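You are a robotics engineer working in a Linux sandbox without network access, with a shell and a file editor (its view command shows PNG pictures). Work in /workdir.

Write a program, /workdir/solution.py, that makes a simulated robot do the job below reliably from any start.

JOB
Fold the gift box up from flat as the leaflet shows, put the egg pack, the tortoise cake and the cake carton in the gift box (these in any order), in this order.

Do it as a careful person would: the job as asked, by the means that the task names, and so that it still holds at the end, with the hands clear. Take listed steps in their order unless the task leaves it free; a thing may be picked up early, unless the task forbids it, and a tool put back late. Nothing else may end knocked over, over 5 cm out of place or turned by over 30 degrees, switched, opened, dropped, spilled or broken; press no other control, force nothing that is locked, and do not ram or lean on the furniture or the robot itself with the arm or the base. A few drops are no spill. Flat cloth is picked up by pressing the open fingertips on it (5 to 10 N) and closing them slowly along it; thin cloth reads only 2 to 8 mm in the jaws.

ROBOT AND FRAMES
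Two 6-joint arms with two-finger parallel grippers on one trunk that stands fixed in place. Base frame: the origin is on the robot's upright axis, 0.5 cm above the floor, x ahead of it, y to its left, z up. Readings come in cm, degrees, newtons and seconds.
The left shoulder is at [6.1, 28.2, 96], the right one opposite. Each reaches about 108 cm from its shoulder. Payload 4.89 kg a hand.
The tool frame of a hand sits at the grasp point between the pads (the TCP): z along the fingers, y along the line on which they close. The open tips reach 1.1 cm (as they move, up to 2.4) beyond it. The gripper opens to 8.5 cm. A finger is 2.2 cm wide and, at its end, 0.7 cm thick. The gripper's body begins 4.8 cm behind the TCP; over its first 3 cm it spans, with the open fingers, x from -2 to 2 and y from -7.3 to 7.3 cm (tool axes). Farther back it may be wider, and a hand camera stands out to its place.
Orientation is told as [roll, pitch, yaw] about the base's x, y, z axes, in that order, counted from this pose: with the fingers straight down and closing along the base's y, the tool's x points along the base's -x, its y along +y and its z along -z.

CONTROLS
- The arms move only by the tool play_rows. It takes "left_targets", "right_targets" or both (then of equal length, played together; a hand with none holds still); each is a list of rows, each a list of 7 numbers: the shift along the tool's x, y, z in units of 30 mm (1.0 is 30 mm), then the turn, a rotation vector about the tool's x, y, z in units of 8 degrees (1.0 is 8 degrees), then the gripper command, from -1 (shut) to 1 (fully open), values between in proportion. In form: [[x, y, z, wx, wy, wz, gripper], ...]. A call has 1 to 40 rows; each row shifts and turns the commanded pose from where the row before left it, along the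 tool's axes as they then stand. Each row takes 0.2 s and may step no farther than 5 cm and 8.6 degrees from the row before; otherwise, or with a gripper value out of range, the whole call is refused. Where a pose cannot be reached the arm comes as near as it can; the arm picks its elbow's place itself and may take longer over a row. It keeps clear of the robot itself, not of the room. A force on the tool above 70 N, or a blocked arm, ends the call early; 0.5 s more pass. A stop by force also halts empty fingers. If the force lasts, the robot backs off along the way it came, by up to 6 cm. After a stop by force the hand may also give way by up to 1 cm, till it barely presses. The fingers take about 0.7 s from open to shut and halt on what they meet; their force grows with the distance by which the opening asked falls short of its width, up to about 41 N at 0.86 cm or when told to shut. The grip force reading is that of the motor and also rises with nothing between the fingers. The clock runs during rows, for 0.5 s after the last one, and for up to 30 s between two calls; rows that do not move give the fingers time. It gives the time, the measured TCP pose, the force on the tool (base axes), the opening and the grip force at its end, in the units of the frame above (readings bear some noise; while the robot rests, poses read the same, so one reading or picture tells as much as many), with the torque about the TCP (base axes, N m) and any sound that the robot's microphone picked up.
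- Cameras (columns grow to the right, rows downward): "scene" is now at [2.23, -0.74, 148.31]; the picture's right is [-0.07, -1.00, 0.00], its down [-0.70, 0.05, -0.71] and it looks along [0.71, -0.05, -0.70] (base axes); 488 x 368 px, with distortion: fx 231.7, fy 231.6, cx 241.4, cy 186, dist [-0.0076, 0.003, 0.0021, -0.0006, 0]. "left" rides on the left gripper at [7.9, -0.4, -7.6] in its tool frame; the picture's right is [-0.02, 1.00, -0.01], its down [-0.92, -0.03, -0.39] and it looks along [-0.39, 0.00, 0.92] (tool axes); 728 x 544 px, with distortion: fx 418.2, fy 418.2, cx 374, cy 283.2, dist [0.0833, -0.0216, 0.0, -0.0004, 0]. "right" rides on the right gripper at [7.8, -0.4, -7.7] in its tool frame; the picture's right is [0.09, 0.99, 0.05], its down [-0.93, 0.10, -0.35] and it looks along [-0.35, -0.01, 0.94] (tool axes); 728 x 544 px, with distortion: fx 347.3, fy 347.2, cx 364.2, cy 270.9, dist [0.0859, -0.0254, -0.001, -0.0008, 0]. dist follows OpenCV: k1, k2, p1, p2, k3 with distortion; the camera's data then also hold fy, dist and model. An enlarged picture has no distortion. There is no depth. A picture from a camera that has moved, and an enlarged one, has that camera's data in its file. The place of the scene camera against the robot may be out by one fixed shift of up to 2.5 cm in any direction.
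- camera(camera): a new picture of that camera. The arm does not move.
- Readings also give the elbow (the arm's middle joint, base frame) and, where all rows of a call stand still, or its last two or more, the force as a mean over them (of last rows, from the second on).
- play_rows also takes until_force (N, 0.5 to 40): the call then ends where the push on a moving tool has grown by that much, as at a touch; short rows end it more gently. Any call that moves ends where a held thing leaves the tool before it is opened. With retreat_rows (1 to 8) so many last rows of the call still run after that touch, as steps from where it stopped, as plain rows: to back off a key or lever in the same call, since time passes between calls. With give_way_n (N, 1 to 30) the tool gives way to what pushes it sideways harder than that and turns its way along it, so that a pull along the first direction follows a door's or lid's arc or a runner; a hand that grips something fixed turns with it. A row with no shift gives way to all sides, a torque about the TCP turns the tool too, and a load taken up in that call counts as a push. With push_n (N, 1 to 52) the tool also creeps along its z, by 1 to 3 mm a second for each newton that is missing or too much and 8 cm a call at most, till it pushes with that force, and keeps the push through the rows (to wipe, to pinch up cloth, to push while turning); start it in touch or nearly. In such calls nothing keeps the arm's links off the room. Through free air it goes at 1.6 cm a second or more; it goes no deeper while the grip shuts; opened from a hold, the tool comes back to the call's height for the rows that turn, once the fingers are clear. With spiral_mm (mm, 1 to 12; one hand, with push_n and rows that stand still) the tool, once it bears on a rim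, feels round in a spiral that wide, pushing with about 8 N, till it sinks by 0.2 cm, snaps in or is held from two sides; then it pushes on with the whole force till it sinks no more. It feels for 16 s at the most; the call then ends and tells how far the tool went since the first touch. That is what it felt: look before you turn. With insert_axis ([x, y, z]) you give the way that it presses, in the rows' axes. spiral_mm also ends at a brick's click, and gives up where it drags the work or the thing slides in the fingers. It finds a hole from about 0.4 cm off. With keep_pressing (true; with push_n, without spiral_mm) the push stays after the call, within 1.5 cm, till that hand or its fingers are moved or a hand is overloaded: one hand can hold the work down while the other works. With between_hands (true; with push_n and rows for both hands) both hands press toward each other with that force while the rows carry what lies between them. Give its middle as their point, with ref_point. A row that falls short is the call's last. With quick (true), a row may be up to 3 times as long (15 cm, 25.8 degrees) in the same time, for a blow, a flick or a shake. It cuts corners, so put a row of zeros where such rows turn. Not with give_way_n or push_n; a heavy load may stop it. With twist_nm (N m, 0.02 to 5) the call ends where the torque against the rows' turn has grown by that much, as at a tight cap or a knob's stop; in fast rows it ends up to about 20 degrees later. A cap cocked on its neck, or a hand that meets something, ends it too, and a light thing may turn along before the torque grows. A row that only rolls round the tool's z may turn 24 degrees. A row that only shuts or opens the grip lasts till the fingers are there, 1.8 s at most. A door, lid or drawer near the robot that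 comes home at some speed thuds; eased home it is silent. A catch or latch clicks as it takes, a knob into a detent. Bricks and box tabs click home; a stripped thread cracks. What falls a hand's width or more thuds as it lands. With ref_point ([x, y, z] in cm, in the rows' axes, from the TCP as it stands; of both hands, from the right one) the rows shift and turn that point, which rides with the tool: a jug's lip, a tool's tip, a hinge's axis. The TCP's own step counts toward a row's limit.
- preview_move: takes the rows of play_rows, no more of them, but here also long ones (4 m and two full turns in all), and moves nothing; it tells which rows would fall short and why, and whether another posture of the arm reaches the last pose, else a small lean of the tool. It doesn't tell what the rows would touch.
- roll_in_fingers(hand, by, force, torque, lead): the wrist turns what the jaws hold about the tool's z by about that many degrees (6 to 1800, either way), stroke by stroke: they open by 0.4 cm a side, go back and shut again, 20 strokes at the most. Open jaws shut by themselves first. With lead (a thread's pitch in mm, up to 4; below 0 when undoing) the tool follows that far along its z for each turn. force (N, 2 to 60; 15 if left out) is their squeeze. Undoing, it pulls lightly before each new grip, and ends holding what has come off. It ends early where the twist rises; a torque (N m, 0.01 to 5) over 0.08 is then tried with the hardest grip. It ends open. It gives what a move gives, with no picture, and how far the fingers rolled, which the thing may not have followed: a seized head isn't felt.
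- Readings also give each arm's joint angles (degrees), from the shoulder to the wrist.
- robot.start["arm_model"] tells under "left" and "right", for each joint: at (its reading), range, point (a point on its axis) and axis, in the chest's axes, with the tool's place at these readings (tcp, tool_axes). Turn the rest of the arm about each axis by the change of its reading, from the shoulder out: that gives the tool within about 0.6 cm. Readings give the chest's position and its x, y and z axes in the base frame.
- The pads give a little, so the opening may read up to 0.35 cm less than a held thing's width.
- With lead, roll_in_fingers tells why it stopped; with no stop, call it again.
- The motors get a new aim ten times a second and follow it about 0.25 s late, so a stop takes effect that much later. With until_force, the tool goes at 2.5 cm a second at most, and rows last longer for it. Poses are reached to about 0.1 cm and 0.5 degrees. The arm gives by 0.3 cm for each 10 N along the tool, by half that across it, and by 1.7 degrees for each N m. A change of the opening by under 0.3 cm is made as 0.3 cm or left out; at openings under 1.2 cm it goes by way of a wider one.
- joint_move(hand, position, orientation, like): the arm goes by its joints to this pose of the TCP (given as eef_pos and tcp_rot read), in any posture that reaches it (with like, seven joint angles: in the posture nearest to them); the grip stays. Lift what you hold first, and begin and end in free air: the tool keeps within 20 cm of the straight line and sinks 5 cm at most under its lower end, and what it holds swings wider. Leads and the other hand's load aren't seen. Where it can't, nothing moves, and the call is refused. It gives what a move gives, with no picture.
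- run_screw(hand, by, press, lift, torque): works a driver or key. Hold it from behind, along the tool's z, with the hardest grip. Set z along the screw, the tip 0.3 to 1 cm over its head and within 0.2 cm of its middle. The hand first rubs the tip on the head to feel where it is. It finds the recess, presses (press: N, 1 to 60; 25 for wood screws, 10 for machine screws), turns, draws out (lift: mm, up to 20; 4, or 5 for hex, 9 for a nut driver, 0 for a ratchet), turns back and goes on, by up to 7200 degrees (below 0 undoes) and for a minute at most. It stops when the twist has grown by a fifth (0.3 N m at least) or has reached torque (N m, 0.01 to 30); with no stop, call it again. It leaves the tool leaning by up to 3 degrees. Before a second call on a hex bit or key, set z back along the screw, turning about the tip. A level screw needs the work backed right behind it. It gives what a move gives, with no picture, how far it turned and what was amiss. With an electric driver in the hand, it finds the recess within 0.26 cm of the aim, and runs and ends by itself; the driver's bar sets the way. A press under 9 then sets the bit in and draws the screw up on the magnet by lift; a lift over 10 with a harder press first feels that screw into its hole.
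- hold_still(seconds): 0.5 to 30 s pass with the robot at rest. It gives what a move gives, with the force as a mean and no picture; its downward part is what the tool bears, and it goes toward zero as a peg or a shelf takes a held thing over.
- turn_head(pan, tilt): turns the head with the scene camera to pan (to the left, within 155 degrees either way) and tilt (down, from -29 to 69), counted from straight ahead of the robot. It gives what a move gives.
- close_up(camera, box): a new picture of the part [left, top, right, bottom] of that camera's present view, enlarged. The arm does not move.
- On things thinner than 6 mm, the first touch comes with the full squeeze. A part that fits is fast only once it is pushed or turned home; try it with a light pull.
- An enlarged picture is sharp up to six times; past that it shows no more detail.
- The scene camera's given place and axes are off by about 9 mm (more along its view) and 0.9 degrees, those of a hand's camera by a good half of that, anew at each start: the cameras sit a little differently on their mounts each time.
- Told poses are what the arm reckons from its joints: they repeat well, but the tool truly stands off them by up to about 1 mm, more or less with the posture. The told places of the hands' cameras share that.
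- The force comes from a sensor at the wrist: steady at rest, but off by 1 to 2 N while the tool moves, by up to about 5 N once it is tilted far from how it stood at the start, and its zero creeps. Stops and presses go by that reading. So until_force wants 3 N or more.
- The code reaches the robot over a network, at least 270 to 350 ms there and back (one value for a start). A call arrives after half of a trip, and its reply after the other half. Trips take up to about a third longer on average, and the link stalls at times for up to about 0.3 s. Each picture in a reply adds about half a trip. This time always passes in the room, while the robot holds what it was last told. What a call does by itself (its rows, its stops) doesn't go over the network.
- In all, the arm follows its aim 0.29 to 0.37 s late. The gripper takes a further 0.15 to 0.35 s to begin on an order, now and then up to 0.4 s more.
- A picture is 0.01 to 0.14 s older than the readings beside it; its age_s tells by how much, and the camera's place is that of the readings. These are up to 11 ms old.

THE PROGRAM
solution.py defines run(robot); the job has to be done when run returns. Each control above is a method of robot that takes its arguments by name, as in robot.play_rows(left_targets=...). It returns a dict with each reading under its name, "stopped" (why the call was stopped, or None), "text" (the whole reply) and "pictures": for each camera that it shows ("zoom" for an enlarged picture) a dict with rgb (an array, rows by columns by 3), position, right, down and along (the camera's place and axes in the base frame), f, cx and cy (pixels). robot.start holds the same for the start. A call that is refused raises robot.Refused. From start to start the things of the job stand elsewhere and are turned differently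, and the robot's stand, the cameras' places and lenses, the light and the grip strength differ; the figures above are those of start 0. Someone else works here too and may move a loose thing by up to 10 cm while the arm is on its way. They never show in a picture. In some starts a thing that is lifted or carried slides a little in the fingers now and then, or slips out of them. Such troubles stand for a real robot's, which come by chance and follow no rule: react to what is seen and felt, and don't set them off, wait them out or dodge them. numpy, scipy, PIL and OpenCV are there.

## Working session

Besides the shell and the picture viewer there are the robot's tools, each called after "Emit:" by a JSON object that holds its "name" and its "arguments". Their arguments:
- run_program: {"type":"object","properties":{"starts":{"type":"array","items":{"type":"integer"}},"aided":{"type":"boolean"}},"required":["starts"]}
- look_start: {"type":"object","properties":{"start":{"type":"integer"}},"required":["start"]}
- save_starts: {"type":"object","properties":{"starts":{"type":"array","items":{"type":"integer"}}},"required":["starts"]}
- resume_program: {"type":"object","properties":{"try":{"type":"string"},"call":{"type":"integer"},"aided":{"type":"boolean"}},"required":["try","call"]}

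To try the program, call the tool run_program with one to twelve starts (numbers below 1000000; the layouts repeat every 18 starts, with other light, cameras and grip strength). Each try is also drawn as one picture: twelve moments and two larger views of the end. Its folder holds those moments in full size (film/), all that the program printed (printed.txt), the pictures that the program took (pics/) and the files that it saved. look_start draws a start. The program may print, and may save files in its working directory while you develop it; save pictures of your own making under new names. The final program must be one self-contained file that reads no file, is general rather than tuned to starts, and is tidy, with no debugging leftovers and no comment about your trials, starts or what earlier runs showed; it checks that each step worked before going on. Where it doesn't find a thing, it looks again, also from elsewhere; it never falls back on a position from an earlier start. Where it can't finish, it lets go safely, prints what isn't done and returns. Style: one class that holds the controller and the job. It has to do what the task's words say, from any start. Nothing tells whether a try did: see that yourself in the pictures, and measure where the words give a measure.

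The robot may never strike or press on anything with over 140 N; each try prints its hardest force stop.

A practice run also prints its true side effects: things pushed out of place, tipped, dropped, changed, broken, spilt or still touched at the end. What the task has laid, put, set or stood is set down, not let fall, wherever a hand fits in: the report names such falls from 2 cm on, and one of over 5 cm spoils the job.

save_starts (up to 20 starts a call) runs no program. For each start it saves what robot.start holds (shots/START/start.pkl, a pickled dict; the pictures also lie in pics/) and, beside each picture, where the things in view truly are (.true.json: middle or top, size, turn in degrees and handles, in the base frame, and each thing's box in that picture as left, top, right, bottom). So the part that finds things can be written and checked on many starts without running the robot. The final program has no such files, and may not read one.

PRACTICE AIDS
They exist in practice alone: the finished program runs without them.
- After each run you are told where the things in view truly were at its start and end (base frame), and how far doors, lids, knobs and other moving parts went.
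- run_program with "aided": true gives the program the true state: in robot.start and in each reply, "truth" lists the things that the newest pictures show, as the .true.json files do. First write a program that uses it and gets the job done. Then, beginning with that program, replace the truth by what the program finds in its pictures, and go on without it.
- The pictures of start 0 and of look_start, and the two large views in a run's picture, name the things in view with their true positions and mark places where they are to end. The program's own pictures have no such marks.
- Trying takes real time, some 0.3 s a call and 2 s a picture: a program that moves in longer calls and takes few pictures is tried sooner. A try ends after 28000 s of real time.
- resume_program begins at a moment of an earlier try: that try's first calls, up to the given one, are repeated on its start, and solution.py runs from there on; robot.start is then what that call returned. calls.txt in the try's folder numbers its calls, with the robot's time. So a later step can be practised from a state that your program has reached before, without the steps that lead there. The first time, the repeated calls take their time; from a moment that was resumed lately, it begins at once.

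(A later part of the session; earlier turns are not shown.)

Emit:
{"name": "run_program", "arguments": {"starts": [1809,1810,1811,1812,1813,1814,1815,1816,1817]}}

```text
start 1809: the program ran to its end; ended at 621 s after 272 calls; force stops 0; side effects: none; picture: runs/050_start1809/film.png
truly, at the start (base frame, cm): gift box middle [64.9, -17.8, 73.6], turned -87.0 degrees; egg pack middle [72.0, 11.8, 76.7], turned -88.0 degrees; gift box inside top [65.3, -17.8, 73.7], turned -87.0 degrees; tortoise cake middle [62.7, 15.6, 75.2], turned -22.0 degrees; cake carton middle [56.0, 16.6, 75.7], turned -102.0 degrees; gift box right front ear middle [56.8, -30.4, 73.6], turned to 0.0 degrees (shut 90.0, open 0.0); gift box right outer wall middle [65.6, -30.0, 73.6], turned to 0.0 degrees (shut 90.0, open 0.0); gift box right wall top middle [65.7, -32.8, 73.6], turned to 0.0 degrees (shut 90.0, open 0.0); gift box right inner wall middle [65.9, -35.6, 73.6], turned to 0.0 degrees (shut 90.0, open 0.0); gift box right back ear middle [74.4, -29.4, 73.6], turned to 0.0 degrees (shut 90.0, open 0.0); gift box front wall middle [55.9, -18.3, 73.6], turned to 0.0 degrees (shut 90.0, open 0.0); gift box back wall middle [73.8, -17.3, 73.6], turned to 0.0 degrees (shut 90.0, open 0.0); sweets tray middle [63.4, 15.1, 74.1], turned -105.0 degrees; gift box left front ear middle [55.4, -6.2, 73.6], turned to 0.0 degrees (shut 90.0, open 0.0); gift box left outer wall middle [64.1, -5.6, 73.6], turned to 0.0 degrees (shut 90.0, open 0.0); gift box left wall top middle [64.0, -2.8, 73.6], turned to 0.0 degrees (shut 90.0, open 0.0)
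truly, at the end (base frame, cm): gift box middle [65.5, -19.0, 73.6], turned -87.0 degrees; egg pack middle [65.5, -12.6, 76.5], turned 3.0 degrees; gift box inside top [65.9, -19.0, 73.7], turned -87.0 degrees; tortoise cake middle [65.5, -19.0, 75.0], turned -22.0 degrees; cake carton middle [65.9, -25.5, 75.5], turned 3.0 degrees; gift box right wall top middle [66.0, -28.4, 78.8], turned to 88.6 degrees (shut 90.0, open 0.0); gift box left wall top middle [65.0, -9.7, 78.8], turned to 88.6 degrees (shut 90.0, open 0.0); gift box back wall middle [71.9, -18.7, 76.2], turned to 89.4 degrees (shut 90.0, open 0.0); gift box front wall middle [59.1, -19.4, 76.2], turned to 89.4 degrees (shut 90.0, open 0.0); gift box right inner wall middle [66.0, -28.1, 76.3], turned to 90.6 degrees (shut 90.0, open 0.0); gift box left inner wall middle [65.0, -9.9, 76.3], turned to 90.6 degrees (shut 90.0, open 0.0); gift box right outer wall middle [66.0, -28.6, 76.2], turned to 89.5 degrees (shut 90.0, open 0.0); gift box left outer wall middle [65.0, -9.4, 76.2], turned to 89.5 degrees (shut 90.0, open 0.0); gift box right back ear middle [69.6, -28.2, 76.1], turned to 89.6 degrees (shut 90.0, open 0.0); gift box right front ear middle [62.4, -28.6, 76.1], turned to 89.6 degrees (shut 90.0, open 0.0); gift box left back ear middle [68.6, -9.5, 76.1], turned to 89.6 degrees (shut 90.0, open 0.0)
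truly, parts that move: gift box right front ear turns from 90 (shut) to 0 (open) degrees: 0 at the start, -37.3 to 142.7 on the way, 89.6 at the end; gift box right outer wall turns from 90 (shut) to 0 (open) degrees: 0 at the start, 0 to 91 on the way, 89.5 at the end; gift box right wall top turns from 90 (shut) to 0 (open) degrees: 0 at the start, 0 to 102 on the way, 88.6 at the end; gift box right inner wall turns from 90 (shut) to 0 (open) degrees: 0 at the start, -1.5 to 107.7 on the way, 90.6 at the end; gift box right back ear turns from 90 (shut) to 0 (open) degrees: 0 at the start, -39.8 to 145.7 on the way, 89.6 at the end; gift box front wall turns from 90 (shut) to 0 (open) degrees: 0 at the start, 0 to 152 on the way, 89.4 at the end; gift box back wall turns from 90 (shut) to 0 (open) degrees: 0 at the start, 0 to 152.6 on the way, 89.4 at the end; gift box left front ear turns from 90 (shut) to 0 (open) degrees: 0 at the start, -37.3 to 143.3 on the way, 89.6 at the end

start 1810: the program ran to its end; ended at 618 s after 272 calls; force stops 1, the hardest at 70 N; side effects: none; picture: runs/050_start1810/film.png
truly, at the start (base frame, cm): gift box middle [53.7, -19.0, 75.1], turned -100.0 degrees; egg pack middle [69.2, 17.3, 78.0], turned 86.0 degrees; gift box inside top [54.1, -19.1, 75.2], turned -100.0 degrees; tortoise cake middle [60.1, 18.4, 76.7], turned 26.0 degrees; cake carton middle [52.6, 19.5, 77.3], turned 99.0 degrees; sweets tray middle [59.7, 17.9, 75.6], turned -97.0 degrees; gift box front wall middle [44.9, -17.5, 75.1], turned to 0.0 degrees (shut 90.0, open 0.0); gift box back wall middle [62.5, -20.6, 75.1], turned to 0.0 degrees (shut 90.0, open 0.0); gift box left outer wall middle [55.8, -7.0,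 75.1], turned to 0.0 degrees (shut 90.0, open 0.0); gift box left front ear middle [47.1, -5.6, 75.1], turned to 0.0 degrees (shut 90.0, open 0.0); gift box left wall top middle [56.3, -4.2, 75.1], turned to 0.0 degrees (shut 90.0, open 0.0); gift box right outer wall middle [51.6, -31.1, 75.1], turned to 0.0 degrees (shut 90.0, open 0.0); gift box left back ear middle [64.5, -8.6, 75.1], turned to 0.0 degrees (shut 90.0, open 0.0); gift box left inner wall middle [56.8, -1.5, 75.1], turned to 0.0 degrees (shut 90.0, open 0.0); gift box right front ear middle [43.0, -29.5, 75.1], turned to 0.0 degrees (shut 90.0, open 0.0); gift box right wall top middle [51.1, -33.9, 75.1], turned to 0.0 degrees (shut 90.0, open 0.0)
truly, at the end (base frame, cm): gift box middle [54.2, -20.3, 75.1], turned -100.0 degrees; egg pack middle [55.6, -14.0, 77.8], turned 170.0 degrees; gift box inside top [54.6, -20.4, 75.2], turned -100.0 degrees; tortoise cake middle [54.2, -19.9, 76.5], turned 26.0 degrees; cake carton middle [53.0, -26.4, 77.1], turned 170.0 degrees; gift box left wall top middle [55.9, -11.1, 80.3], turned to 89.6 degrees (shut 90.0, open 0.0); gift box right wall top middle [52.6, -29.6, 80.3], turned to 89.0 degrees (shut 90.0, open 0.0); gift box back wall middle [60.5, -21.5, 77.7], turned to 89.4 degrees (shut 90.0, open 0.0); gift box front wall middle [48.0, -19.2, 77.7], turned to 89.4 degrees (shut 90.0, open 0.0); gift box left inner wall middle [55.8, -11.4, 77.7], turned to 89.7 degrees (shut 90.0, open 0.0); gift box right inner wall middle [52.6, -29.3, 77.7], turned to 90.2 degrees (shut 90.0, open 0.0); gift box left outer wall middle [55.9, -10.9, 77.7], turned to 89.5 degrees (shut 90.0, open 0.0); gift box right outer wall middle [52.5, -29.8, 77.7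], turned to 89.5 degrees (shut 90.0, open 0.0); gift box left back ear middle [59.4, -11.8, 77.6], turned to 89.6 degrees (shut 90.0, open 0.0); gift box left front ear middle [52.4, -10.5, 77.6], turned to 89.6 degrees (shut 90.0, open 0.0); gift box right back ear middle [56.1, -30.2, 77.6], turned to 89.6 degrees (shut 90.0, open 0.0)
truly, parts that move: gift box front wall turns from 90 (shut) to 0 (open) degrees: 0 at the start, 0 to 151.9 on the way, 89.4 at the end; gift box back wall turns from 90 (shut) to 0 (open) degrees: 0 at the start, 0 to 151.7 on the way, 89.4 at the end; gift box left outer wall turns from 90 (shut) to 0 (open) degrees: 0 at the start, 0 to 90.5 on the way, 89.5 at the end; gift box left front ear turns from 90 (shut) to 0 (open) degrees: 0 at the start, -36.9 to 144.2 on the way, 89.6 at the end; gift box left wall top turns from 90 (shut) to 0 (open) degrees: 0 at the start, 0 to 103.3 on the way, 89.6 at the end; gift box right outer wall turns from 90 (shut) to 0 (open) degrees: 0 at the start, 0 to 91.2 on the way, 89.5 at the end; gift box left back ear turns from 90 (shut) to 0 (open) degrees: 0 at the start, -35.5 to 145.4 on the way, 89.6 at the end; gift box left inner wall turns from 90 (shut) to 0 (open) degrees: 0 at the start, 0 to 106.7 on the way, 89.7 at the end

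start 1811: the program ran to its end; ended at 622 s after 274 calls; force stops 0; side effects: none; picture: runs/050_start1811/film.png
truly, at the start (base frame, cm): gift box middle [52.1, -17.8, 73.8], turned -95.0 degrees; egg pack middle [67.0, 17.7, 76.7], turned 90.0 degrees; gift box inside top [52.5, -17.8, 73.9], turned -95.0 degrees; tortoise cake middle [59.2, 16.6, 75.3], turned 105.0 degrees; cake carton middle [50.1, 15.8, 76.1], turned -77.0 degrees; gift box back wall middle [61.0, -18.6, 73.8], turned to 0.0 degrees (shut 90.0, open 0.0); gift box right back ear middle [59.7, -30.7, 73.8], turned to 0.0 degrees (shut 90.0, open 0.0); gift box leaflet middle [84.0, -22.7, 87.0], turned -104.0 degrees; gift box left back ear middle [62.0, -6.5, 73.8], turned to 0.0 degrees (shut 90.0, open 0.0); gift box right outer wall middle [50.9, -29.9, 73.8], turned to 0.0 degrees (shut 90.0, open 0.0); gift box left outer wall middle [53.3, -5.6, 73.8], turned to 0.0 degrees (shut 90.0, open 0.0); gift box right wall top middle [50.7, -32.7, 73.8], turned to 0.0 degrees (shut 90.0, open 0.0); gift box front wall middle [43.2, -16.9, 73.8], turned to 0.0 degrees (shut 90.0, open 0.0); gift box left wall top middle [53.5, -2.8, 73.8], turned to 0.0 degrees (shut 90.0, open 0.0); gift box right inner wall middle [50.4, -35.5, 73.8], turned to 0.0 degrees (shut 90.0, open 0.0); sweets tray middle [58.1, 16.7, 74.4], turned -80.0 degrees
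truly, at the end (base frame, cm): gift box middle [52.8, -19.0, 73.8], turned -95.0 degrees; egg pack middle [53.6, -12.7, 76.5], turned 174.0 degrees; gift box inside top [53.2, -19.0, 73.9], turned -95.0 degrees; tortoise cake middle [52.9, -19.2, 75.2], turned 105.0 degrees; cake carton middle [52.1, -25.2, 75.9], turned -4.0 degrees; gift box right wall top middle [52.0, -28.3, 79.0], turned to 88.6 degrees (shut 90.0, open 0.0); gift box left wall top middle [53.5, -9.6, 79.0], turned to 88.8 degrees (shut 90.0, open 0.0); gift box back wall middle [59.1, -19.5, 76.4], turned to 89.4 degrees (shut 90.0, open 0.0); gift box front wall middle [46.4, -18.5, 76.4], turned to 89.4 degrees (shut 90.0, open 0.0); gift box right inner wall middle [52.0, -28.0, 76.5], turned to 90.6 degrees (shut 90.0, open 0.0); gift box left inner wall middle [53.5, -9.9, 76.5], turned to 90.5 degrees (shut 90.0, open 0.0); gift box right outer wall middle [52.0, -28.5, 76.5], turned to 89.5 degrees (shut 90.0, open 0.0); gift box left outer wall middle [53.6, -9.4, 76.5], turned to 89.5 degrees (shut 90.0, open 0.0); gift box right back ear middle [55.6, -28.6, 76.3], turned to 89.6 degrees (shut 90.0, open 0.0); gift box right front ear middle [48.4, -28.0, 76.3], turned to 89.6 degrees (shut 90.0, open 0.0); gift box left back ear middle [57.1, -9.9, 76.3], turned to 89.6 degrees (shut 90.0, open 0.0)
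truly, parts that move: gift box back wall turns from 90 (shut) to 0 (open) degrees: 0 at the start, 0 to 151.6 on the way, 89.4 at the end; gift box right back ear turns from 90 (shut) to 0 (open) degrees: 0 at the start, -35.5 to 144.2 on the way, 89.6 at the end; gift box left back ear turns from 90 (shut) to 0 (open) degrees: 0 at the start, -35.5 to 144 on the way, 89.6 at the end; gift box right outer wall turns from 90 (shut) to 0 (open) degrees: 0 at the start, 0 to 90.9 on the way, 89.5 at the end; gift box left outer wall turns from 90 (shut) to 0 (open) degrees: 0 at the start, 0 to 90.5 on the way, 89.5 at the end; gift box right wall top turns from 90 (shut) to 0 (open) degrees: 0 at the start, 0 to 102.6 on the way, 88.6 at the end; gift box front wall turns from 90 (shut) to 0 (open) degrees: 0 at the start, 0 to 151.5 on the way, 89.4 at the end; gift box left wall top turns from 90 (shut) to 0 (open) degrees: 0 at the start, 0 to 103 on the way, 88.8 at the end

start 1812: the program ran to its end; ended at 647 s after 296 calls; force stops 0; side effects: none; picture: runs/050_start1812/film.png
truly, at the start (base frame, cm): gift box middle [51.8, -23.7, 74.5], turned -87.0 degrees; egg pack middle [62.8, 5.7, 77.8], turned 76.0 degrees; gift box inside top [52.2, -23.7, 74.6], turned -87.0 degrees; tortoise cake middle [54.2, 8.0, 76.2], turned -58.0 degrees; cake carton middle [46.9, 13.5, 76.7], turned 161.0 degrees; sweets tray middle [54.4, 9.4, 75.1], turned -112.0 degrees; gift box right back ear middle [61.3, -35.4, 74.5], turned to 0.0 degrees (shut 90.0, open 0.0); gift box leaflet middle [84.0, -22.9, 87.7], turned -77.0 degrees; gift box right outer wall middle [52.5, -35.9, 74.5], turned to 0.0 degrees (shut 90.0, open 0.0);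 gift box right wall top middle [52.6, -38.7, 74.5], turned to 0.0 degrees (shut 90.0, open 0.0); gift box back wall middle [60.7, -23.2, 74.5], turned to 0.0 degrees (shut 90.0, open 0.0); gift box right inner wall middle [52.8, -41.5, 74.5], turned to 0.0 degrees (shut 90.0, open 0.0); gift box left inner wall middle [50.8, -5.9, 74.5], turned to 0.0 degrees (shut 90.0, open 0.0); gift box right front ear middle [43.7, -36.3, 74.5], turned to 0.0 degrees (shut 90.0, open 0.0); gift box left wall top middle [51.0, -8.7, 74.5], turned to 0.0 degrees (shut 90.0, open 0.0); gift box front wall middle [42.9, -24.2, 74.5], turned to 0.0 degrees (shut 90.0, open 0.0)
truly, at the end (base frame, cm): gift box middle [52.4, -25.1, 74.5], turned -87.0 degrees; egg pack middle [52.0, -19.0, 77.6], turned -177.0 degrees; gift box inside top [52.8, -25.1, 74.6], turned -87.0 degrees; tortoise cake middle [52.2, -24.8, 76.0], turned -59.0 degrees; cake carton middle [52.7, -31.3, 76.5], turned -177.0 degrees; gift box right wall top middle [53.0, -34.5, 79.7], turned to 89.3 degrees (shut 90.0, open 0.0); gift box left wall top middle [51.9, -15.7, 79.7], turned to 88.5 degrees (shut 90.0, open 0.0); gift box back wall middle [58.8, -24.8, 77.1], turned to 89.4 degrees (shut 90.0, open 0.0); gift box front wall middle [46.1, -25.4, 77.1], turned to 89.3 degrees (shut 90.0, open 0.0); gift box right inner wall middle [52.9, -34.2, 77.2], turned to 89.9 degrees (shut 90.0, open 0.0); gift box left inner wall middle [52.0, -16.0, 77.2], turned to 90.7 degrees (shut 90.0, open 0.0); gift box right outer wall middle [53.0, -34.7, 77.1], turned to 89.5 degrees (shut 90.0, open 0.0); gift box left outer wall middle [51.9, -15.5, 77.1], turned to 89.5 degrees (shut 90.0, open 0.0); gift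 box right back ear middle [56.5, -34.3, 77.0], turned to 89.6 degrees (shut 90.0, open 0.0); gift box left back ear middle [55.5, -15.6, 77.0], turned to 89.6 degrees (shut 90.0, open 0.0); gift box right front ear middle [49.4, -34.6, 77.0], turned to 89.6 degrees (shut 90.0, open 0.0)
truly, parts that move: gift box right back ear turns from 90 (shut) to 0 (open) degrees: 0 at the start, -38.2 to 144.8 on the way, 89.6 at the end; gift box right outer wall turns from 90 (shut) to 0 (open) degrees: 0 at the start, 0 to 91.1 on the way, 89.5 at the end; gift box right wall top turns from 90 (shut) to 0 (open) degrees: 0 at the start, 0 to 100.7 on the way, 89.3 at the end; gift box back wall turns from 90 (shut) to 0 (open) degrees: 0 at the start, 0 to 152.2 on the way, 89.4 at the end; gift box right inner wall turns from 90 (shut) to 0 (open) degrees: 0 at the start, -0.1 to 106.5 on the way, 89.9 at the end; gift box left inner wall turns from 90 (shut) to 0 (open) degrees: 0 at the start, 0 to 105.7 on the way, 90.7 at the end; gift box right front ear turns from 90 (shut) to 0 (open) degrees: 0 at the start, -31.6 to 144.3 on the way, 89.6 at the end; gift box left wall top turns from 90 (shut) to 0 (open) degrees: 0 at the start, 0 to 102.6 on the way, 88.5 at the end

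start 1813: the program ran to its end; ended at 214 s after 127 calls; force stops 0; side effects: none; picture: runs/050_start1813/film.png
truly, at the start (base frame, cm): gift box middle [60.8, -18.4, 73.4], turned -98.0 degrees; egg pack middle [77.3, 17.0, 76.6], turned 92.0 degrees; gift box inside top [61.2, -18.5, 73.5], turned -98.0 degrees; tortoise cake middle [65.4, 18.5, 75.0], turned 178.0 degrees; cake carton middle [57.3, 19.6, 75.5], turned -83.0 degrees; gift box front wall middle [51.9, -17.1, 73.4], turned to 0.0 degrees (shut 90.0, open 0.0); sweets tray middle [66.6, 18.0, 74.0], turned -92.0 degrees; gift box left front ear middle [53.8, -5.1, 73.4], turned to 0.0 degrees (shut 90.0, open 0.0); gift box right front ear middle [50.3, -29.2, 73.4], turned to 0.0 degrees (shut 90.0, open 0.0); gift box left outer wall middle [62.6, -6.3, 73.4], turned to 0.0 degrees (shut 90.0, open 0.0); gift box right outer wall middle [59.0, -30.5, 73.4], turned to 0.0 degrees (shut 90.0, open 0.0); gift box left wall top middle [63.0, -3.5, 73.4], turned to 0.0 degrees (shut 90.0, open 0.0); gift box back wall middle [69.7, -19.7, 73.4], turned to 0.0 degrees (shut 90.0, open 0.0); gift box right wall top middle [58.6, -33.3, 73.4], turned to 0.0 degrees (shut 90.0, open 0.0); gift box left inner wall middle [63.4, -0.8, 73.4], turned to 0.0 degrees (shut 90.0, open 0.0); gift box right inner wall middle [58.2, -36.0, 73.4], turned to 0.0 degrees (shut 90.0, open 0.0)
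truly, at the end (base frame, cm): gift box middle [63.6, -19.0, 73.4], turned -100.0 degrees; egg pack middle [77.3, 17.0, 76.6], turned 92.0 degrees; gift box inside top [64.0, -19.1, 73.5], turned -100.0 degrees; tortoise cake middle [65.4, 18.5, 75.0], turned 178.0 degrees; cake carton middle [57.3, 19.6, 75.5], turned -83.0 degrees; gift box front wall middle [55.2, -17.5, 74.8], turned to 31.6 degrees (shut 90.0, open 0.0); gift box left front ear middle [57.4, -5.6, 74.7], turned to -0.1 degrees (shut 90.0, open 0.0); gift box left outer wall middle [65.7, -7.0, 73.4], turned to 0.0 degrees (shut 90.0, open 0.0); gift box left wall top middle [66.2, -4.2, 73.4], turned to -0.0 degrees (shut 90.0, open 0.0); gift box back wall middle [72.4, -20.5, 73.5], turned to 1.3 degrees (shut 90.0, open 0.0); gift box left back ear middle [74.3, -8.5, 73.5], turned to 0.1 degrees (shut 90.0, open 0.0); gift box left inner wall middle [66.6, -1.4, 73.4], turned to 0.0 degrees (shut 90.0, open 0.0); gift box right front ear middle [53.2, -29.5, 74.7], turned to -0.1 degrees (shut 90.0, open 0.0); gift box right outer wall middle [61.5, -31.0, 73.4], turned to 0.0 degrees (shut 90.0, open 0.0); gift box right back ear middle [70.2, -32.5, 73.5], turned to 0.0 degrees (shut 90.0, open 0.0); gift box right wall top middle [61.0, -33.8, 73.4], turned to -0.0 degrees (shut 90.0, open 0.0)
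truly, parts that move: gift box front wall turns from 90 (shut) to 0 (open) degrees: 0 at the start, 0 to 63.3 on the way, 31.6 at the end; gift box left front ear turns from 90 (shut) to 0 (open) degrees: 0 at the start, -0.1 to 0 on the way, -0.1 at the end; gift box right front ear turns from 90 (shut) to 0 (open) degrees: 0 at the start, -0.1 to 0 on the way, -0.1 at the end; gift box left outer wall turns from 90 (shut) to 0 (open) degrees: 0 at the start, 0 to 0 on the way, 0 at the end; gift box right outer wall turns from 90 (shut) to 0 (open) degrees: 0 at the start, 0 to 0 on the way, 0 at the end; gift box left wall top turns from 90 (shut) to 0 (open) degrees: 0 at the start, 0 to 0 on the way, -0 at the end; gift box back wall turns from 90 (shut) to 0 (open) degrees: 0 at the start, 0 to 1.3 on the way, 1.3 at the end; gift box right wall top turns from 90 (shut) to 0 (open) degrees: 0 at the start, 0 to 0 on the way, -0 at the end
Stopped: the front wall does not stay upright
Not done: folding the gift box
Not done: putting the cake carton in the box
Not done: putting the egg pack in the box
Not done: putting the tortoise cake in the box

start 1814: the program ran to its end; ended at 399 s after 172 calls; force stops 0; side effects: none; picture: runs/050_start1814/film.png
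truly, at the start (base frame, cm): gift box middle [45.5, -13.2, 73.2], turned -87.0 degrees; egg pack middle [51.8, 21.6, 76.2], turned 121.0 degrees; gift box inside top [45.9, -13.2, 73.3], turned -87.0 degrees; tortoise cake middle [42.9, 22.1, 74.9], turned -36.0 degrees; cake carton middle [34.1, 20.7, 75.3], turned 17.0 degrees; gift box right back ear middle [54.9, -24.9, 73.2], turned to 0.0 degrees (shut 90.0, open 0.0); gift box right outer wall middle [46.1, -25.4, 73.2], turned to 0.0 degrees (shut 90.0, open 0.0); gift box right wall top middle [46.3, -28.2, 73.2], turned to 0.0 degrees (shut 90.0, open 0.0); gift box back wall middle [54.4, -12.7, 73.2], turned to 0.0 degrees (shut 90.0, open 0.0); gift box right inner wall middle [46.4, -31.0, 73.2], turned to 0.0 degrees (shut 90.0, open 0.0); gift box right front ear middle [37.3, -25.8, 73.2], turned to 0.0 degrees (shut 90.0, open 0.0); teal toddler t-shirt middle [87.2, 43.0, 76.4], its own corners (two of the hem, then the upper outer ends) [[81.1, 41.9, 73.3], [86.5, 42.4, 73.3], [91.6, 33.2, 73.2], [81.2, 49.5, 73.2]], the middle of its top edge [96.4, 42.6, 73.6], 20% lying open; gift box front wall middle [36.5, -13.7, 73.2], turned to 0.0 degrees (shut 90.0, open 0.0); gift box leaflet middle [79.0, -7.7, 86.4], turned -83.0 degrees; sweets tray middle [43.4, 21.2, 73.8], turned -81.0 degrees; gift box left back ear middle [53.6, -0.6, 73.2], turned to 0.0 degrees (shut 90.0, open 0.0)
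truly, at the end (base frame, cm): gift box middle [46.0, -14.2, 73.2], turned -87.0 degrees; egg pack middle [51.8, 21.6, 76.2], turned 121.0 degrees; gift box inside top [46.4, -14.2, 73.3], turned -87.0 degrees; tortoise cake middle [42.9, 22.1, 74.9], turned -36.0 degrees; cake carton middle [34.1, 20.7, 75.3], turned 17.0 degrees; gift box right inner wall middle [46.7, -28.5, 80.0], turned to 8.3 degrees (shut 90.0, open 0.0); gift box right wall top middle [46.7, -27.2, 77.5], turned to 3.6 degrees (shut 90.0, open 0.0); gift box left inner wall middle [45.2, 1.2, 79.0], turned to 1.8 degrees (shut 90.0, open 0.0); gift box right back ear middle [50.3, -23.6, 76.0], turned to 84.8 degrees (shut 90.0, open 0.0); gift box right front ear middle [42.7, -24.0, 76.0], turned to 84.5 degrees (shut 90.0, open 0.0); gift box right outer wall middle [46.6, -25.4, 75.3], turned to 51.0 degrees (shut 90.0, open 0.0); gift box left wall top middle [45.3, -0.6, 76.9], turned to 5.6 degrees (shut 90.0, open 0.0); gift box left front ear middle [41.7, -4.8, 76.0], turned to 84.0 degrees (shut 90.0, open 0.0); gift box left back ear middle [49.3, -4.5, 76.0], turned to 85.4 degrees (shut 90.0, open 0.0); gift box left outer wall middle [45.4, -2.7, 75.0], turned to 41.7 degrees (shut 90.0, open 0.0); gift box front wall middle [39.4, -14.6, 75.8], turned to 84.1 degrees (shut 90.0, open 0.0)
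truly, parts that move: gift box right back ear turns from 90 (shut) to 0 (open) degrees: 0 at the start, -35.3 to 144.5 on the way, 84.8 at the end; gift box right outer wall turns from 90 (shut) to 0 (open) degrees: 0 at the start, 0 to 90.5 on the way, 51 at the end; gift box right wall top turns from 90 (shut) to 0 (open) degrees: 0 at the start, 0 to 10.8 on the way, 3.6 at the end; gift box back wall turns from 90 (shut) to 0 (open) degrees: 0 at the start, 0 to 151.6 on the way, 84.1 at the end; gift box right inner wall turns from 90 (shut) to 0 (open) degrees: 0 at the start, 0 to 16.1 on the way, 8.3 at the end; gift box right front ear turns from 90 (shut) to 0 (open) degrees: 0 at the start, -36.6 to 144.2 on the way, 84.5 at the end; gift box front wall turns from 90 (shut) to 0 (open) degrees: 0 at the start, 0 to 151.8 on the way, 84.1 at the end; gift box left back ear turns from 90 (shut) to 0 (open) degrees: 0 at the start, -35.3 to 145.7 on the way, 85.4 at the end
Stopped: the right end wall does not come up
Not done: folding the gift box
Not done: putting the cake carton in the box
Not done: putting the egg pack in the box
Not done: putting the tortoise cake in the box

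start 1815: the program ran to its end; ended at 738 s after 319 calls; force stops 0; side effects: month eggs broken; picture: runs/050_start1815/film.png
truly, at the start (base frame, cm): gift box middle [42.2, -35.9, 73.9], turned -101.0 degrees; egg pack middle [58.1, -1.6, 77.1], turned -75.0 degrees; gift box inside top [42.6, -36.0, 74.0], turned -101.0 degrees; tortoise cake middle [48.8, -2.8, 75.5], turned 159.0 degrees; cake carton middle [39.3, -5.0, 76.0], turned 84.0 degrees; sweets tray middle [49.0, -3.8, 74.4], turned -81.0 degrees; gift box left inner wall middle [45.5, -18.4, 73.9], turned to 0.0 degrees (shut 90.0, open 0.0); gift box left wall top middle [45.0, -21.1, 73.9], turned to 0.0 degrees (shut 90.0, open 0.0); gift box left back ear middle [53.1, -25.6, 73.9], turned to 0.0 degrees (shut 90.0, open 0.0); gift box right back ear middle [48.5, -49.5, 73.9], turned to 0.0 degrees (shut 90.0, open 0.0); gift box right outer wall middle [39.9, -47.9, 73.9], turned to 0.0 degrees (shut 90.0, open 0.0); gift box left outer wall middle [44.5, -23.9, 73.9], turned to 0.0 degrees (shut 90.0, open 0.0); gift box right wall top middle [39.4, -50.7, 73.9], turned to 0.0 degrees (shut 90.0, open 0.0); gift box back wall middle [51.0, -37.6, 73.9], turned to 0.0 degrees (shut 90.0, open 0.0); gift box right inner wall middle [38.8, -53.4, 73.9], turned to 0.0 degrees (shut 90.0, open 0.0); gift box right front ear middle [31.3, -46.2, 73.9], turned to 0.0 degrees (shut 90.0, open 0.0)
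truly, at the end (base frame, cm): gift box middle [52.7, -31.4, 73.8], turned -101.0 degrees; egg pack middle [53.7, -25.9, 76.9], turned -8.0 degrees; gift box inside top [53.1, -31.5, 73.9], turned -101.0 degrees; tortoise cake middle [52.6, -31.8, 75.3], turned 158.0 degrees; cake carton middle [51.3, -37.9, 75.7], turned 169.0 degrees; gift box right wall top middle [50.9, -40.6, 79.1], turned to 89.0 degrees (shut 90.0, open 0.0); gift box left wall top middle [54.5, -22.2, 79.1], turned to 88.5 degrees (shut 90.0, open 0.0); gift box back wall middle [58.9, -32.6, 76.5], turned to 89.9 degrees (shut 90.0, open 0.0); gift box front wall middle [46.4, -30.1, 76.5], turned to 89.4 degrees (shut 90.0, open 0.0); gift box right inner wall middle [50.9, -40.3, 76.5], turned to 90.2 degrees (shut 90.0, open 0.0); gift box right outer wall middle [50.8, -40.8, 76.5], turned to 89.5 degrees (shut 90.0, open 0.0); gift box left inner wall middle [54.4, -22.5, 76.5], turned to 90.7 degrees (shut 90.0, open 0.0); gift box right back ear middle [54.4, -41.3, 76.3], turned to 89.6 degrees (shut 90.0, open 0.0); gift box right front ear middle [47.4, -39.9, 76.3], turned to 89.6 degrees (shut 90.0, open 0.0); gift box left outer wall middle [54.5, -22.0, 76.5], turned to 89.5 degrees (shut 90.0, open 0.0); gift box left back ear middle [58.0, -22.9, 76.3], turned to 89.6 degrees (shut 90.0, open 0.0)
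truly, parts that move: gift box left inner wall turns from 90 (shut) to 0 (open) degrees: 0 at the start, -0.4 to 107.5 on the way, 90.7 at the end; gift box left wall top turns from 90 (shut) to 0 (open) degrees: 0 at the start, 0 to 103.7 on the way, 88.5 at the end; gift box left back ear turns from 90 (shut) to 0 (open) degrees: 0 at the start, -42.7 to 145 on the way, 89.6 at the end; gift box right back ear turns from 90 (shut) to 0 (open) degrees: 0 at the start, -42.7 to 144.4 on the way, 89.6 at the end; gift box right outer wall turns from 90 (shut) to 0 (open) degrees: 0 at the start, 0 to 90.9 on the way, 89.5 at the end; gift box left outer wall turns from 90 (shut) to 0 (open) degrees: 0 at the start, 0 to 90.5 on the way, 89.5 at the end; gift box right wall top turns from 90 (shut) to 0 (open) degrees: 0 at the start, 0 to 102.6 on the way, 89 at the end; gift box back wall turns from 90 (shut) to 0 (open) degrees: 0 at the start, 0 to 153.2 on the way, 89.9 at the end

start 1816: the program ran to its end; ended at 611 s after 264 calls; force stops 0; side effects: none; picture: runs/050_start1816/film.png
truly, at the start (base frame, cm): gift box middle [47.8, -15.2, 74.4], turned -87.0 degrees; egg pack middle [59.5, 19.8, 77.4], turned 88.0 degrees; gift box inside top [48.2, -15.2, 74.5], turned -87.0 degrees; tortoise cake middle [50.2, 21.5, 75.9], turned -139.0 degrees; cake carton middle [42.5, 24.2, 76.6], turned -128.0 degrees; gift box leaflet middle [80.1, -14.9, 87.6], turned -80.0 degrees; gift box right back ear middle [57.3, -26.9, 74.4], turned to 0.0 degrees (shut 90.0, open 0.0); gift box back wall middle [56.8, -14.8, 74.4], turned to 0.0 degrees (shut 90.0, open 0.0); gift box right outer wall middle [48.5, -27.4, 74.4], turned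 to 0.0 degrees (shut 90.0, open 0.0); gift box right wall top middle [48.7, -30.2, 74.4], turned to 0.0 degrees (shut 90.0, open 0.0); gift box right inner wall middle [48.8, -33.0, 74.4], turned to 0.0 degrees (shut 90.0, open 0.0); gift box left back ear middle [56.0, -2.6, 74.4], turned to 0.0 degrees (shut 90.0, open 0.0); gift box left outer wall middle [47.2, -3.1, 74.4], turned to 0.0 degrees (shut 90.0, open 0.0); gift box right front ear middle [39.7, -27.9, 74.4], turned to 0.0 degrees (shut 90.0, open 0.0); gift box front wall middle [38.9, -15.7, 74.4], turned to 0.0 degrees (shut 90.0, open 0.0); sweets tray middle [50.1, 20.9, 74.9], turned -104.0 degrees
truly, at the end (base frame, cm): gift box middle [48.6, -16.5, 74.4], turned -85.0 degrees; egg pack middle [48.6, -10.4, 77.2], turned -177.0 degrees; gift box inside top [49.0, -16.5, 74.5], turned -85.0 degrees; tortoise cake middle [48.7, -16.9, 75.7], turned -138.0 degrees; cake carton middle [49.2, -23.0, 76.4], turned 4.0 degrees; gift box right wall top middle [49.3, -25.9, 79.6], turned to 88.8 degrees (shut 90.0, open 0.0); gift box left wall top middle [47.8, -7.2, 79.6], turned to 89.0 degrees (shut 90.0, open 0.0); gift box back wall middle [54.9, -16.0, 77.0], turned to 89.3 degrees (shut 90.0, open 0.0); gift box front wall middle [42.2, -17.0, 77.0], turned to 89.4 degrees (shut 90.0, open 0.0); gift box right inner wall middle [49.3, -25.6, 77.1], turned to 90.5 degrees (shut 90.0, open 0.0); gift box left inner wall middle [47.8, -7.5, 77.1], turned to 90.3 degrees (shut 90.0, open 0.0); gift box right outer wall middle [49.3, -26.1, 77.0], turned to 89.5 degrees (shut 90.0, open 0.0); gift box left outer wall middle [47.8, -7.0, 77.0], turned to 89.5 degrees (shut 90.0, open 0.0); gift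 box right back ear middle [52.9, -25.6, 76.9], turned to 89.6 degrees (shut 90.0, open 0.0); gift box right front ear middle [45.7, -26.1, 76.9], turned to 89.6 degrees (shut 90.0, open 0.0); gift box left back ear middle [51.4, -6.9, 76.9], turned to 89.6 degrees (shut 90.0, open 0.0)
truly, parts that move: gift box right back ear turns from 90 (shut) to 0 (open) degrees: 0 at the start, -37.3 to 144.4 on the way, 89.6 at the end; gift box back wall turns from 90 (shut) to 0 (open) degrees: 0 at the start, 0 to 152 on the way, 89.3 at the end; gift box right outer wall turns from 90 (shut) to 0 (open) degrees: 0 at the start, 0 to 90.9 on the way, 89.5 at the end; gift box right wall top turns from 90 (shut) to 0 (open) degrees: 0 at the start, 0 to 100.8 on the way, 88.8 at the end; gift box right inner wall turns from 90 (shut) to 0 (open) degrees: 0 at the start, -1.6 to 107.1 on the way, 90.5 at the end; gift box left back ear turns from 90 (shut) to 0 (open) degrees: 0 at the start, -37.3 to 144.6 on the way, 89.6 at the end; gift box left outer wall turns from 90 (shut) to 0 (open) degrees: 0 at the start, 0 to 90.5 on the way, 89.5 at the end; gift box right front ear turns from 90 (shut) to 0 (open) degrees: 0 at the start, -35.8 to 142.8 on the way, 89.6 at the end

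start 1817: the program ran to its end; ended at 612 s after 268 calls; force stops 0; side effects: none; picture: runs/050_start1817/film.png
truly, at the start (base frame, cm): gift box middle [59.8, -19.8, 74.4], turned -83.0 degrees; egg pack middle [66.4, 16.6, 77.4], turned -122.0 degrees; gift box inside top [60.2, -19.8, 74.5], turned -83.0 degrees; tortoise cake middle [56.6, 16.1, 76.0], turned 60.0 degrees; cake carton middle [47.8, 18.0, 76.8], turned -171.0 degrees; sweets tray middle [57.0, 17.0, 75.0], turned -100.0 degrees; gift box left inner wall middle [57.5, -2.1, 74.4], turned to 0.0 degrees (shut 90.0, open 0.0); gift box left wall top middle [57.9, -4.9, 74.4], turned to 0.0 degrees (shut 90.0, open 0.0); gift box right outer wall middle [61.4, -31.9, 74.4], turned to 0.0 degrees (shut 90.0, open 0.0); gift box right wall top middle [61.8, -34.7, 74.4], turned to 0.0 degrees (shut 90.0, open 0.0); gift box right front ear middle [52.7, -33.0, 74.4], turned to 0.0 degrees (shut 90.0, open 0.0); gift box right inner wall middle [62.1, -37.5, 74.4], turned to 0.0 degrees (shut 90.0, open 0.0); gift box left outer wall middle [58.3, -7.7, 74.4], turned to 0.0 degrees (shut 90.0, open 0.0); gift box right back ear middle [70.1, -30.7, 74.4], turned to 0.0 degrees (shut 90.0, open 0.0); gift box left front ear middle [49.6, -8.9, 74.4], turned to 0.0 degrees (shut 90.0, open 0.0); gift box front wall middle [51.0, -21.0, 74.4], turned to 0.0 degrees (shut 90.0, open 0.0)
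truly, at the end (base frame, cm): gift box middle [60.6, -21.3, 74.4], turned -83.0 degrees; egg pack middle [60.1, -15.1, 77.2], turned 4.0 degrees; gift box inside top [61.0, -21.3, 74.5], turned -83.0 degrees; tortoise cake middle [60.5, -21.1, 75.7], turned 59.0 degrees; cake carton middle [61.2, -27.5, 76.5], turned -173.0 degrees; gift box left wall top middle [59.4, -12.0, 79.6], turned to 89.0 degrees (shut 90.0, open 0.0); gift box right wall top middle [61.9, -30.6, 79.6], turned to 89.5 degrees (shut 90.0, open 0.0); gift box front wall middle [54.3, -22.2, 77.0], turned to 89.4 degrees (shut 90.0, open 0.0); gift box back wall middle [67.0, -20.5, 77.0], turned to 89.4 degrees (shut 90.0, open 0.0); gift box left inner wall middle [59.5, -12.3, 77.1], turned to 90.2 degrees (shut 90.0, open 0.0); gift box right inner wall middle [61.8, -30.4, 77.1], turned to 89.7 degrees (shut 90.0, open 0.0); gift box right outer wall middle [61.9, -30.9, 77.0], turned to 89.5 degrees (shut 90.0, open 0.0); gift box left outer wall middle [59.4, -11.8, 77.0], turned to 89.5 degrees (shut 90.0, open 0.0); gift box left front ear middle [55.9, -12.5, 76.9], turned to 89.6 degrees (shut 90.0, open 0.0); gift box left back ear middle [63.0, -11.6, 76.9], turned to 89.6 degrees (shut 90.0, open 0.0); gift box right front ear middle [58.3, -31.1, 76.9], turned to 89.6 degrees (shut 90.0, open 0.0)
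truly, parts that move: gift box left inner wall turns from 90 (shut) to 0 (open) degrees: 0 at the start, -0.7 to 105.6 on the way, 90.2 at the end; gift box left wall top turns from 90 (shut) to 0 (open) degrees: 0 at the start, 0 to 103.1 on the way, 89 at the end; gift box right outer wall turns from 90 (shut) to 0 (open) degrees: 0 at the start, 0 to 91.1 on the way, 89.5 at the end; gift box right wall top turns from 90 (shut) to 0 (open) degrees: 0 at the start, -1 to 103 on the way, 89.5 at the end; gift box right front ear turns from 90 (shut) to 0 (open) degrees: 0 at the start, -35.4 to 145.3 on the way, 89.6 at the end; gift box right inner wall turns from 90 (shut) to 0 (open) degrees: 0 at the start, 0 to 108.7 on the way, 89.7 at the end; gift box left outer wall turns from 90 (shut) to 0 (open) degrees: 0 at the start, 0 to 90.5 on the way, 89.5 at the end; gift box right back ear turns from 90 (shut) to 0 (open) degrees: 0 at the start, -36.4 to 145.7 on the way, 89.6 at the end
```

```bash
cd /workdir && cat build.sh; cat ed.py; cat lg.sh; cat src/z_dbg.py; ls dev; ls
```

```text
#!/bin/bash
# build.sh [dbg] [extra file]
cd /workdir; cat src/[a-f]_*.py > solution.py
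[ "$1" = dbg ] && cat src/z_dbg.py $2 >> solution.py
python3 -m py_compile solution.py && python3 -m pyflakes solution.py 2>/dev/null; wc -l solution.py
class Ed:
    def __init__(s,p): s.p='/workdir/src/'+p; s.s=open(s.p).read()
    def __call__(s,a,b):
        assert s.s.count(a)==1,(a,s.s.count(a)); s.s=s.s.replace(a,b); open(s.p,'w').write(s.s)
A,B,C,D,F,P,Zd=[Ed(n+'.py') for n in ('a_head','b_init','c_motion','d_vision','e_fold','f_pack','z_dbg')]
#!/bin/bash
# lg.sh [run prefix]
d=$(ls -d /workdir/runs/${1}* | tail -1); cut -c1-230 $d/log.txt | sed -E 's/(BW|FW|[LR][BF]E)=8[3-9] ?//g'


# ---- debug wrapper
import pickle, time, sys
def fmt(v, n=2): return '(' + ','.join(f'{x:.{n}f}' for x in v) + ')'
STD = set(pickle.load(open('/workdir/shots/0/start.pkl', 'rb'))) | {'truth'}
VERBOSE = []
class Spy:
    def __init__(s, robot): s.r = robot; s.start = robot.start; s.Refused = robot.Refused; s.truth = {}; s.n = 0; s.log = open('log.txt', 'w'); s.t = 0
    def say(s, *a): print(f'{s.n:3d} {s.t:4.0f}', *a, file=s.log, flush=True)
    def __getattr__(s, name):
        def call(**kw):
            r = getattr(s.r, name)(**kw); s.n += 1; s.t = r.get('t', s.t)
            for t in r.get('truth', []): s.truth[t['name']] = t
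            if r.get('stopped') and 'as was asked' not in r['stopped']: s.say('!! STOP', r['stopped'][:150])
            for k, v in r.items():
                if k not in STD and not any(w in k for w in ('mean force', 'joints allow', 'still pressing', 'stopped in row', 'taken', 'stops so far')): s.say('!!', k, str(v)[:260])
            for l in r['text'].split('\n'):
                if l.strip() and l.split(':')[0] not in r and name != 'camera': s.say('!! text', l[:200])
            return r
        return call
    def hinges(s):
        return ' '.join(''.join(w[0] for w in n.split()[2:]).upper() + f"={t['now']:.0f}" for n, t in sorted(s.truth.items()) if 'now' in t and 'gift' in n and abs(t['now']) > 0.5)
class Dbg(GiftBoxJob):
    def err(s, name, p):
        t = s.robot.truth.get(name)
        if not t: return f"at {fmt(place_of(p))} {p['yaw']:.1f}"
        return f"err={fmt((place_of(p) - [*t['centre'][:2], t['foot_top_z'][0]]) @ s.frame)} yaw{(p['yaw'] - t['yaw'] + 90) % 180 - 90:+.1f}"
    def fit(s, name, pose, views, free, *a):
        p, q = super().fit(name, pose, views, free, *a)
        s.robot.say('     fit', name, views[0]['camera'], s.err(name, p), f'q={q:.2f}', ' '.join(f"{k if isinstance(k, str) else k[1]}={p[k]:.2f}" for k in free if k not in ('x', 'y', 'z', 'yaw')))
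        return p, q
    def search(s, name, *a, **k):
        p, q = super().search(name, *a, **k); s.robot.say('     search', name, f'{q:.2f}'); return p, q
    def picture(s, camera, *a):
        v = super().picture(camera, *a); s.save(f'pic{s.robot.n}', {k: x for k, x in v.items() if k != 'colour'}); return v
    def save(s, tag, view=None):
        pickle.dump(({k: v for k, v in s.__dict__.items() if k not in ('robot', 'reading')}, view, s.robot.truth), open(tag + '.pkl', 'wb'))
    def set_opening(s, hand, opening):
        a = s.reading[hand + '_grip_width'], s.reading[hand + '_grasp_force']
        super().set_opening(hand, opening); s.robot.say('     grip', a, f'ask {opening:.2f}', s.reading[hand + '_grip_width'], s.reading[hand + '_grasp_force'], 'tips', fmt(s.fingertips(hand)))
    def move(s, hand, *w, **k):
        r = super().move(hand, *w, **k); d = s.fingertips(hand) - s.waypoint(hand)[0]
        if sys._getframe(1).f_code.co_name in VERBOSE: s.robot.say('       mv', fmt(s.fingertips(hand), 1), 'w', s.reading[hand + '_grip_width'], s.reading[hand + '_grasp_force'], 'F', fmt(s.force(hand), 0), s.robot.hinges() if 'gift box' in s.to_do else '')
        if (np.linalg.norm(d) > 0.6 or np.linalg.norm(s.force(hand)) > 20) and 'push_n' not in k: s.robot.say('!! off', hand, sys._getframe(1).f_code.co_name, 'aim', fmt(s.waypoint(hand)[0], 1), 'by', fmt(d, 1), 'F', fmt(s.force(hand), 0))
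        return r
    def things(s):
        return ' '.join(f"{n[:3]}{fmt(s.to_box(np.array([*t['centre'][:2], t['foot_top_z'][0]])), 1)}y{(t['yaw'] - s.box['yaw']) % 180:.0f}t{t['tilt']}" for n, t in s.robot.truth.items() if n in SWEETS)
def traced(name):
    f = getattr(GiftBoxJob, name)
    def g(s, *a, **k):
        s.save(f'at{s.robot.n}'); n = s.robot.n
        r = f(s, *a, **k)
        s.robot.say(f'{name}@{n}', *[x for x in a if isinstance(x, str)], '->', r if not isinstance(r, float) else round(r, 1), '|', s.robot.hinges() if 'gift box' in s.to_do or name.endswith('sweets') else s.things())
        return r
    setattr(Dbg, name, g)
for _n in 'calibrate pin slide_box lift_edge fold_wall fold_ears raise_end roll_in squeeze_end lock_end pack_sweets locate hover pick place put_back push_to_end make_room wait'.split():
    if hasattr(GiftBoxJob, _n): traced(_n)
def restore(job, path, n):
    job.__dict__.update(pickle.load(open(f'/workdir/runs/{path}/at{n}.pkl', 'rb'))[0]); job.robot.n = n
def run(robot):
    Dbg(Spy(robot)).run()
dry.py
ds.pkl
e1.py
e10.py
e11.py
e12.py
e13.py
e2.py
e3.py
e4.py
e5.py
e6.py
e7.py
e8.py
e9.py
lib.py
r1.py
r2.py
r20.py
r21.py
r22.py
r23.py
r24.py
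t4.txt
vis.py
__pycache__
build.sh
col.py
col2.py
dev
ds.py
e1.py
e2.py
e3.py
e4.py
ed.py
final_v1.py
grid.py
kin.py
lg.sh
m1.py
mk.sh
ov.py
pics
runs
shots
solution.py
src
src_034
src_044
src_046
start0
summ.py
summ2.py
t1.py
t2.py
t3.py
t4.py
t5.py
t6.py
t7.py
t8.py
tv.py
v1.py
v2.py
v3.py
v4.py
```

```bash
cd /workdir && cut -c1-220 runs/050_start1813/calls.txt | sed -n 1,130p; ls runs/050_start1813/pics | grep png | tr '\n' ' '
```

```text
1 0.2 s camera
2 4.7 s play_rows
3 7.4 s play_rows
4 7.8 s camera
5 8.3 s camera
6 11.8 s play_rows
7 14.4 s play_rows
8 16.8 s play_rows
9 17.2 s camera
10 20.9 s play_rows
11 21.3 s camera
12 23.9 s play_rows
13 24.2 s camera
14 28.0 s play_rows
15 28.4 s camera
16 31.1 s play_rows
17 33.7 s play_rows
18 37.0 s play_rows
19 38.6 s play_rows
20 40.6 s play_rows
21 43.1 s play_rows
22 43.4 s camera
23 47.9 s play_rows
24 49.6 s play_rows
25 50.8 s play_rows
26 51.9 s play_rows
27 53.1 s play_rows
28 56.5 s play_rows
29 59.1 s play_rows
30 60.7 s play_rows
31 61.9 s play_rows
32 63.1 s play_rows
33 64.3 s play_rows
34 65.5 s play_rows
35 68.8 s play_rows
36 71.4 s play_rows
37 73.1 s play_rows
38 74.3 s play_rows
39 75.5 s play_rows
40 76.7 s play_rows
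41 77.8 s play_rows
42 79.0 s play_rows
43 80.2 s play_rows
44 83.6 s play_rows
45 86.2 s play_rows
46 87.8 s play_rows
47 89.0 s play_rows
48 90.2 s play_rows
49 91.4 s play_rows
50 92.6 s play_rows
51 93.7 s play_rows
52 94.9 s play_rows
53 96.1 s play_rows
54 99.5 s play_rows
55 102.1 s play_rows
56 103.7 s play_rows
57 104.9 s play_rows
58 106.1 s play_rows
59 107.3 s play_rows
60 108.5 s play_rows
61 109.7 s play_rows
62 110.8 s play_rows
63 112.0 s play_rows
64 113.2 s play_rows
65 116.6 s play_rows
66 119.2 s play_rows
67 120.8 s play_rows
68 122.0 s play_rows
69 123.2 s play_rows
70 124.4 s play_rows
71 125.6 s play_rows
72 126.8 s play_rows
73 127.9 s play_rows
74 129.1 s play_rows
75 130.3 s play_rows
76 133.7 s play_rows
77 136.3 s play_rows
78 138.0 s play_rows
79 139.2 s play_rows
80 140.3 s play_rows
81 141.5 s play_rows
82 142.7 s play_rows
83 143.9 s play_rows
84 145.1 s play_rows
85 146.2 s play_rows
86 147.4 s play_rows
87 150.8 s play_rows
88 153.4 s play_rows
89 155.1 s play_rows
90 156.3 s play_rows
91 157.5 s play_rows
92 158.6 s play_rows
93 159.8 s play_rows
94 161.0 s play_rows
95 162.2 s play_rows
96 163.4 s play_rows
97 164.5 s play_rows
98 165.7 s play_rows
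99 169.1 s play_rows
100 171.7 s play_rows
101 173.4 s play_rows
102 174.6 s play_rows
103 175.7 s play_rows
104 176.9 s play_rows
105 178.1 s play_rows
106 179.3 s play_rows
107 180.5 s play_rows
108 181.6 s play_rows
109 182.8 s play_rows
110 186.2 s play_rows
111 188.8 s play_rows
112 190.5 s play_rows
113 191.7 s play_rows
114 192.9 s play_rows
115 194.1 s play_rows
116 195.2 s play_rows
117 196.4 s play_rows
118 197.6 s play_rows
119 198.8 s play_rows
120 199.9 s play_rows
121 201.1 s play_rows
122 202.3 s play_rows
123 203.5 s play_rows
124 204.7 s play_rows
125 208.1 s play_rows
126 211.2 s play_rows
127 214.0 s play_rows
000_left.png 000_right.png 000_scene.png 001_scene.png 005_left.png 006_right.png 011_right.png 014_right.png 016_left.png 019_left.png 028_right.png 
```

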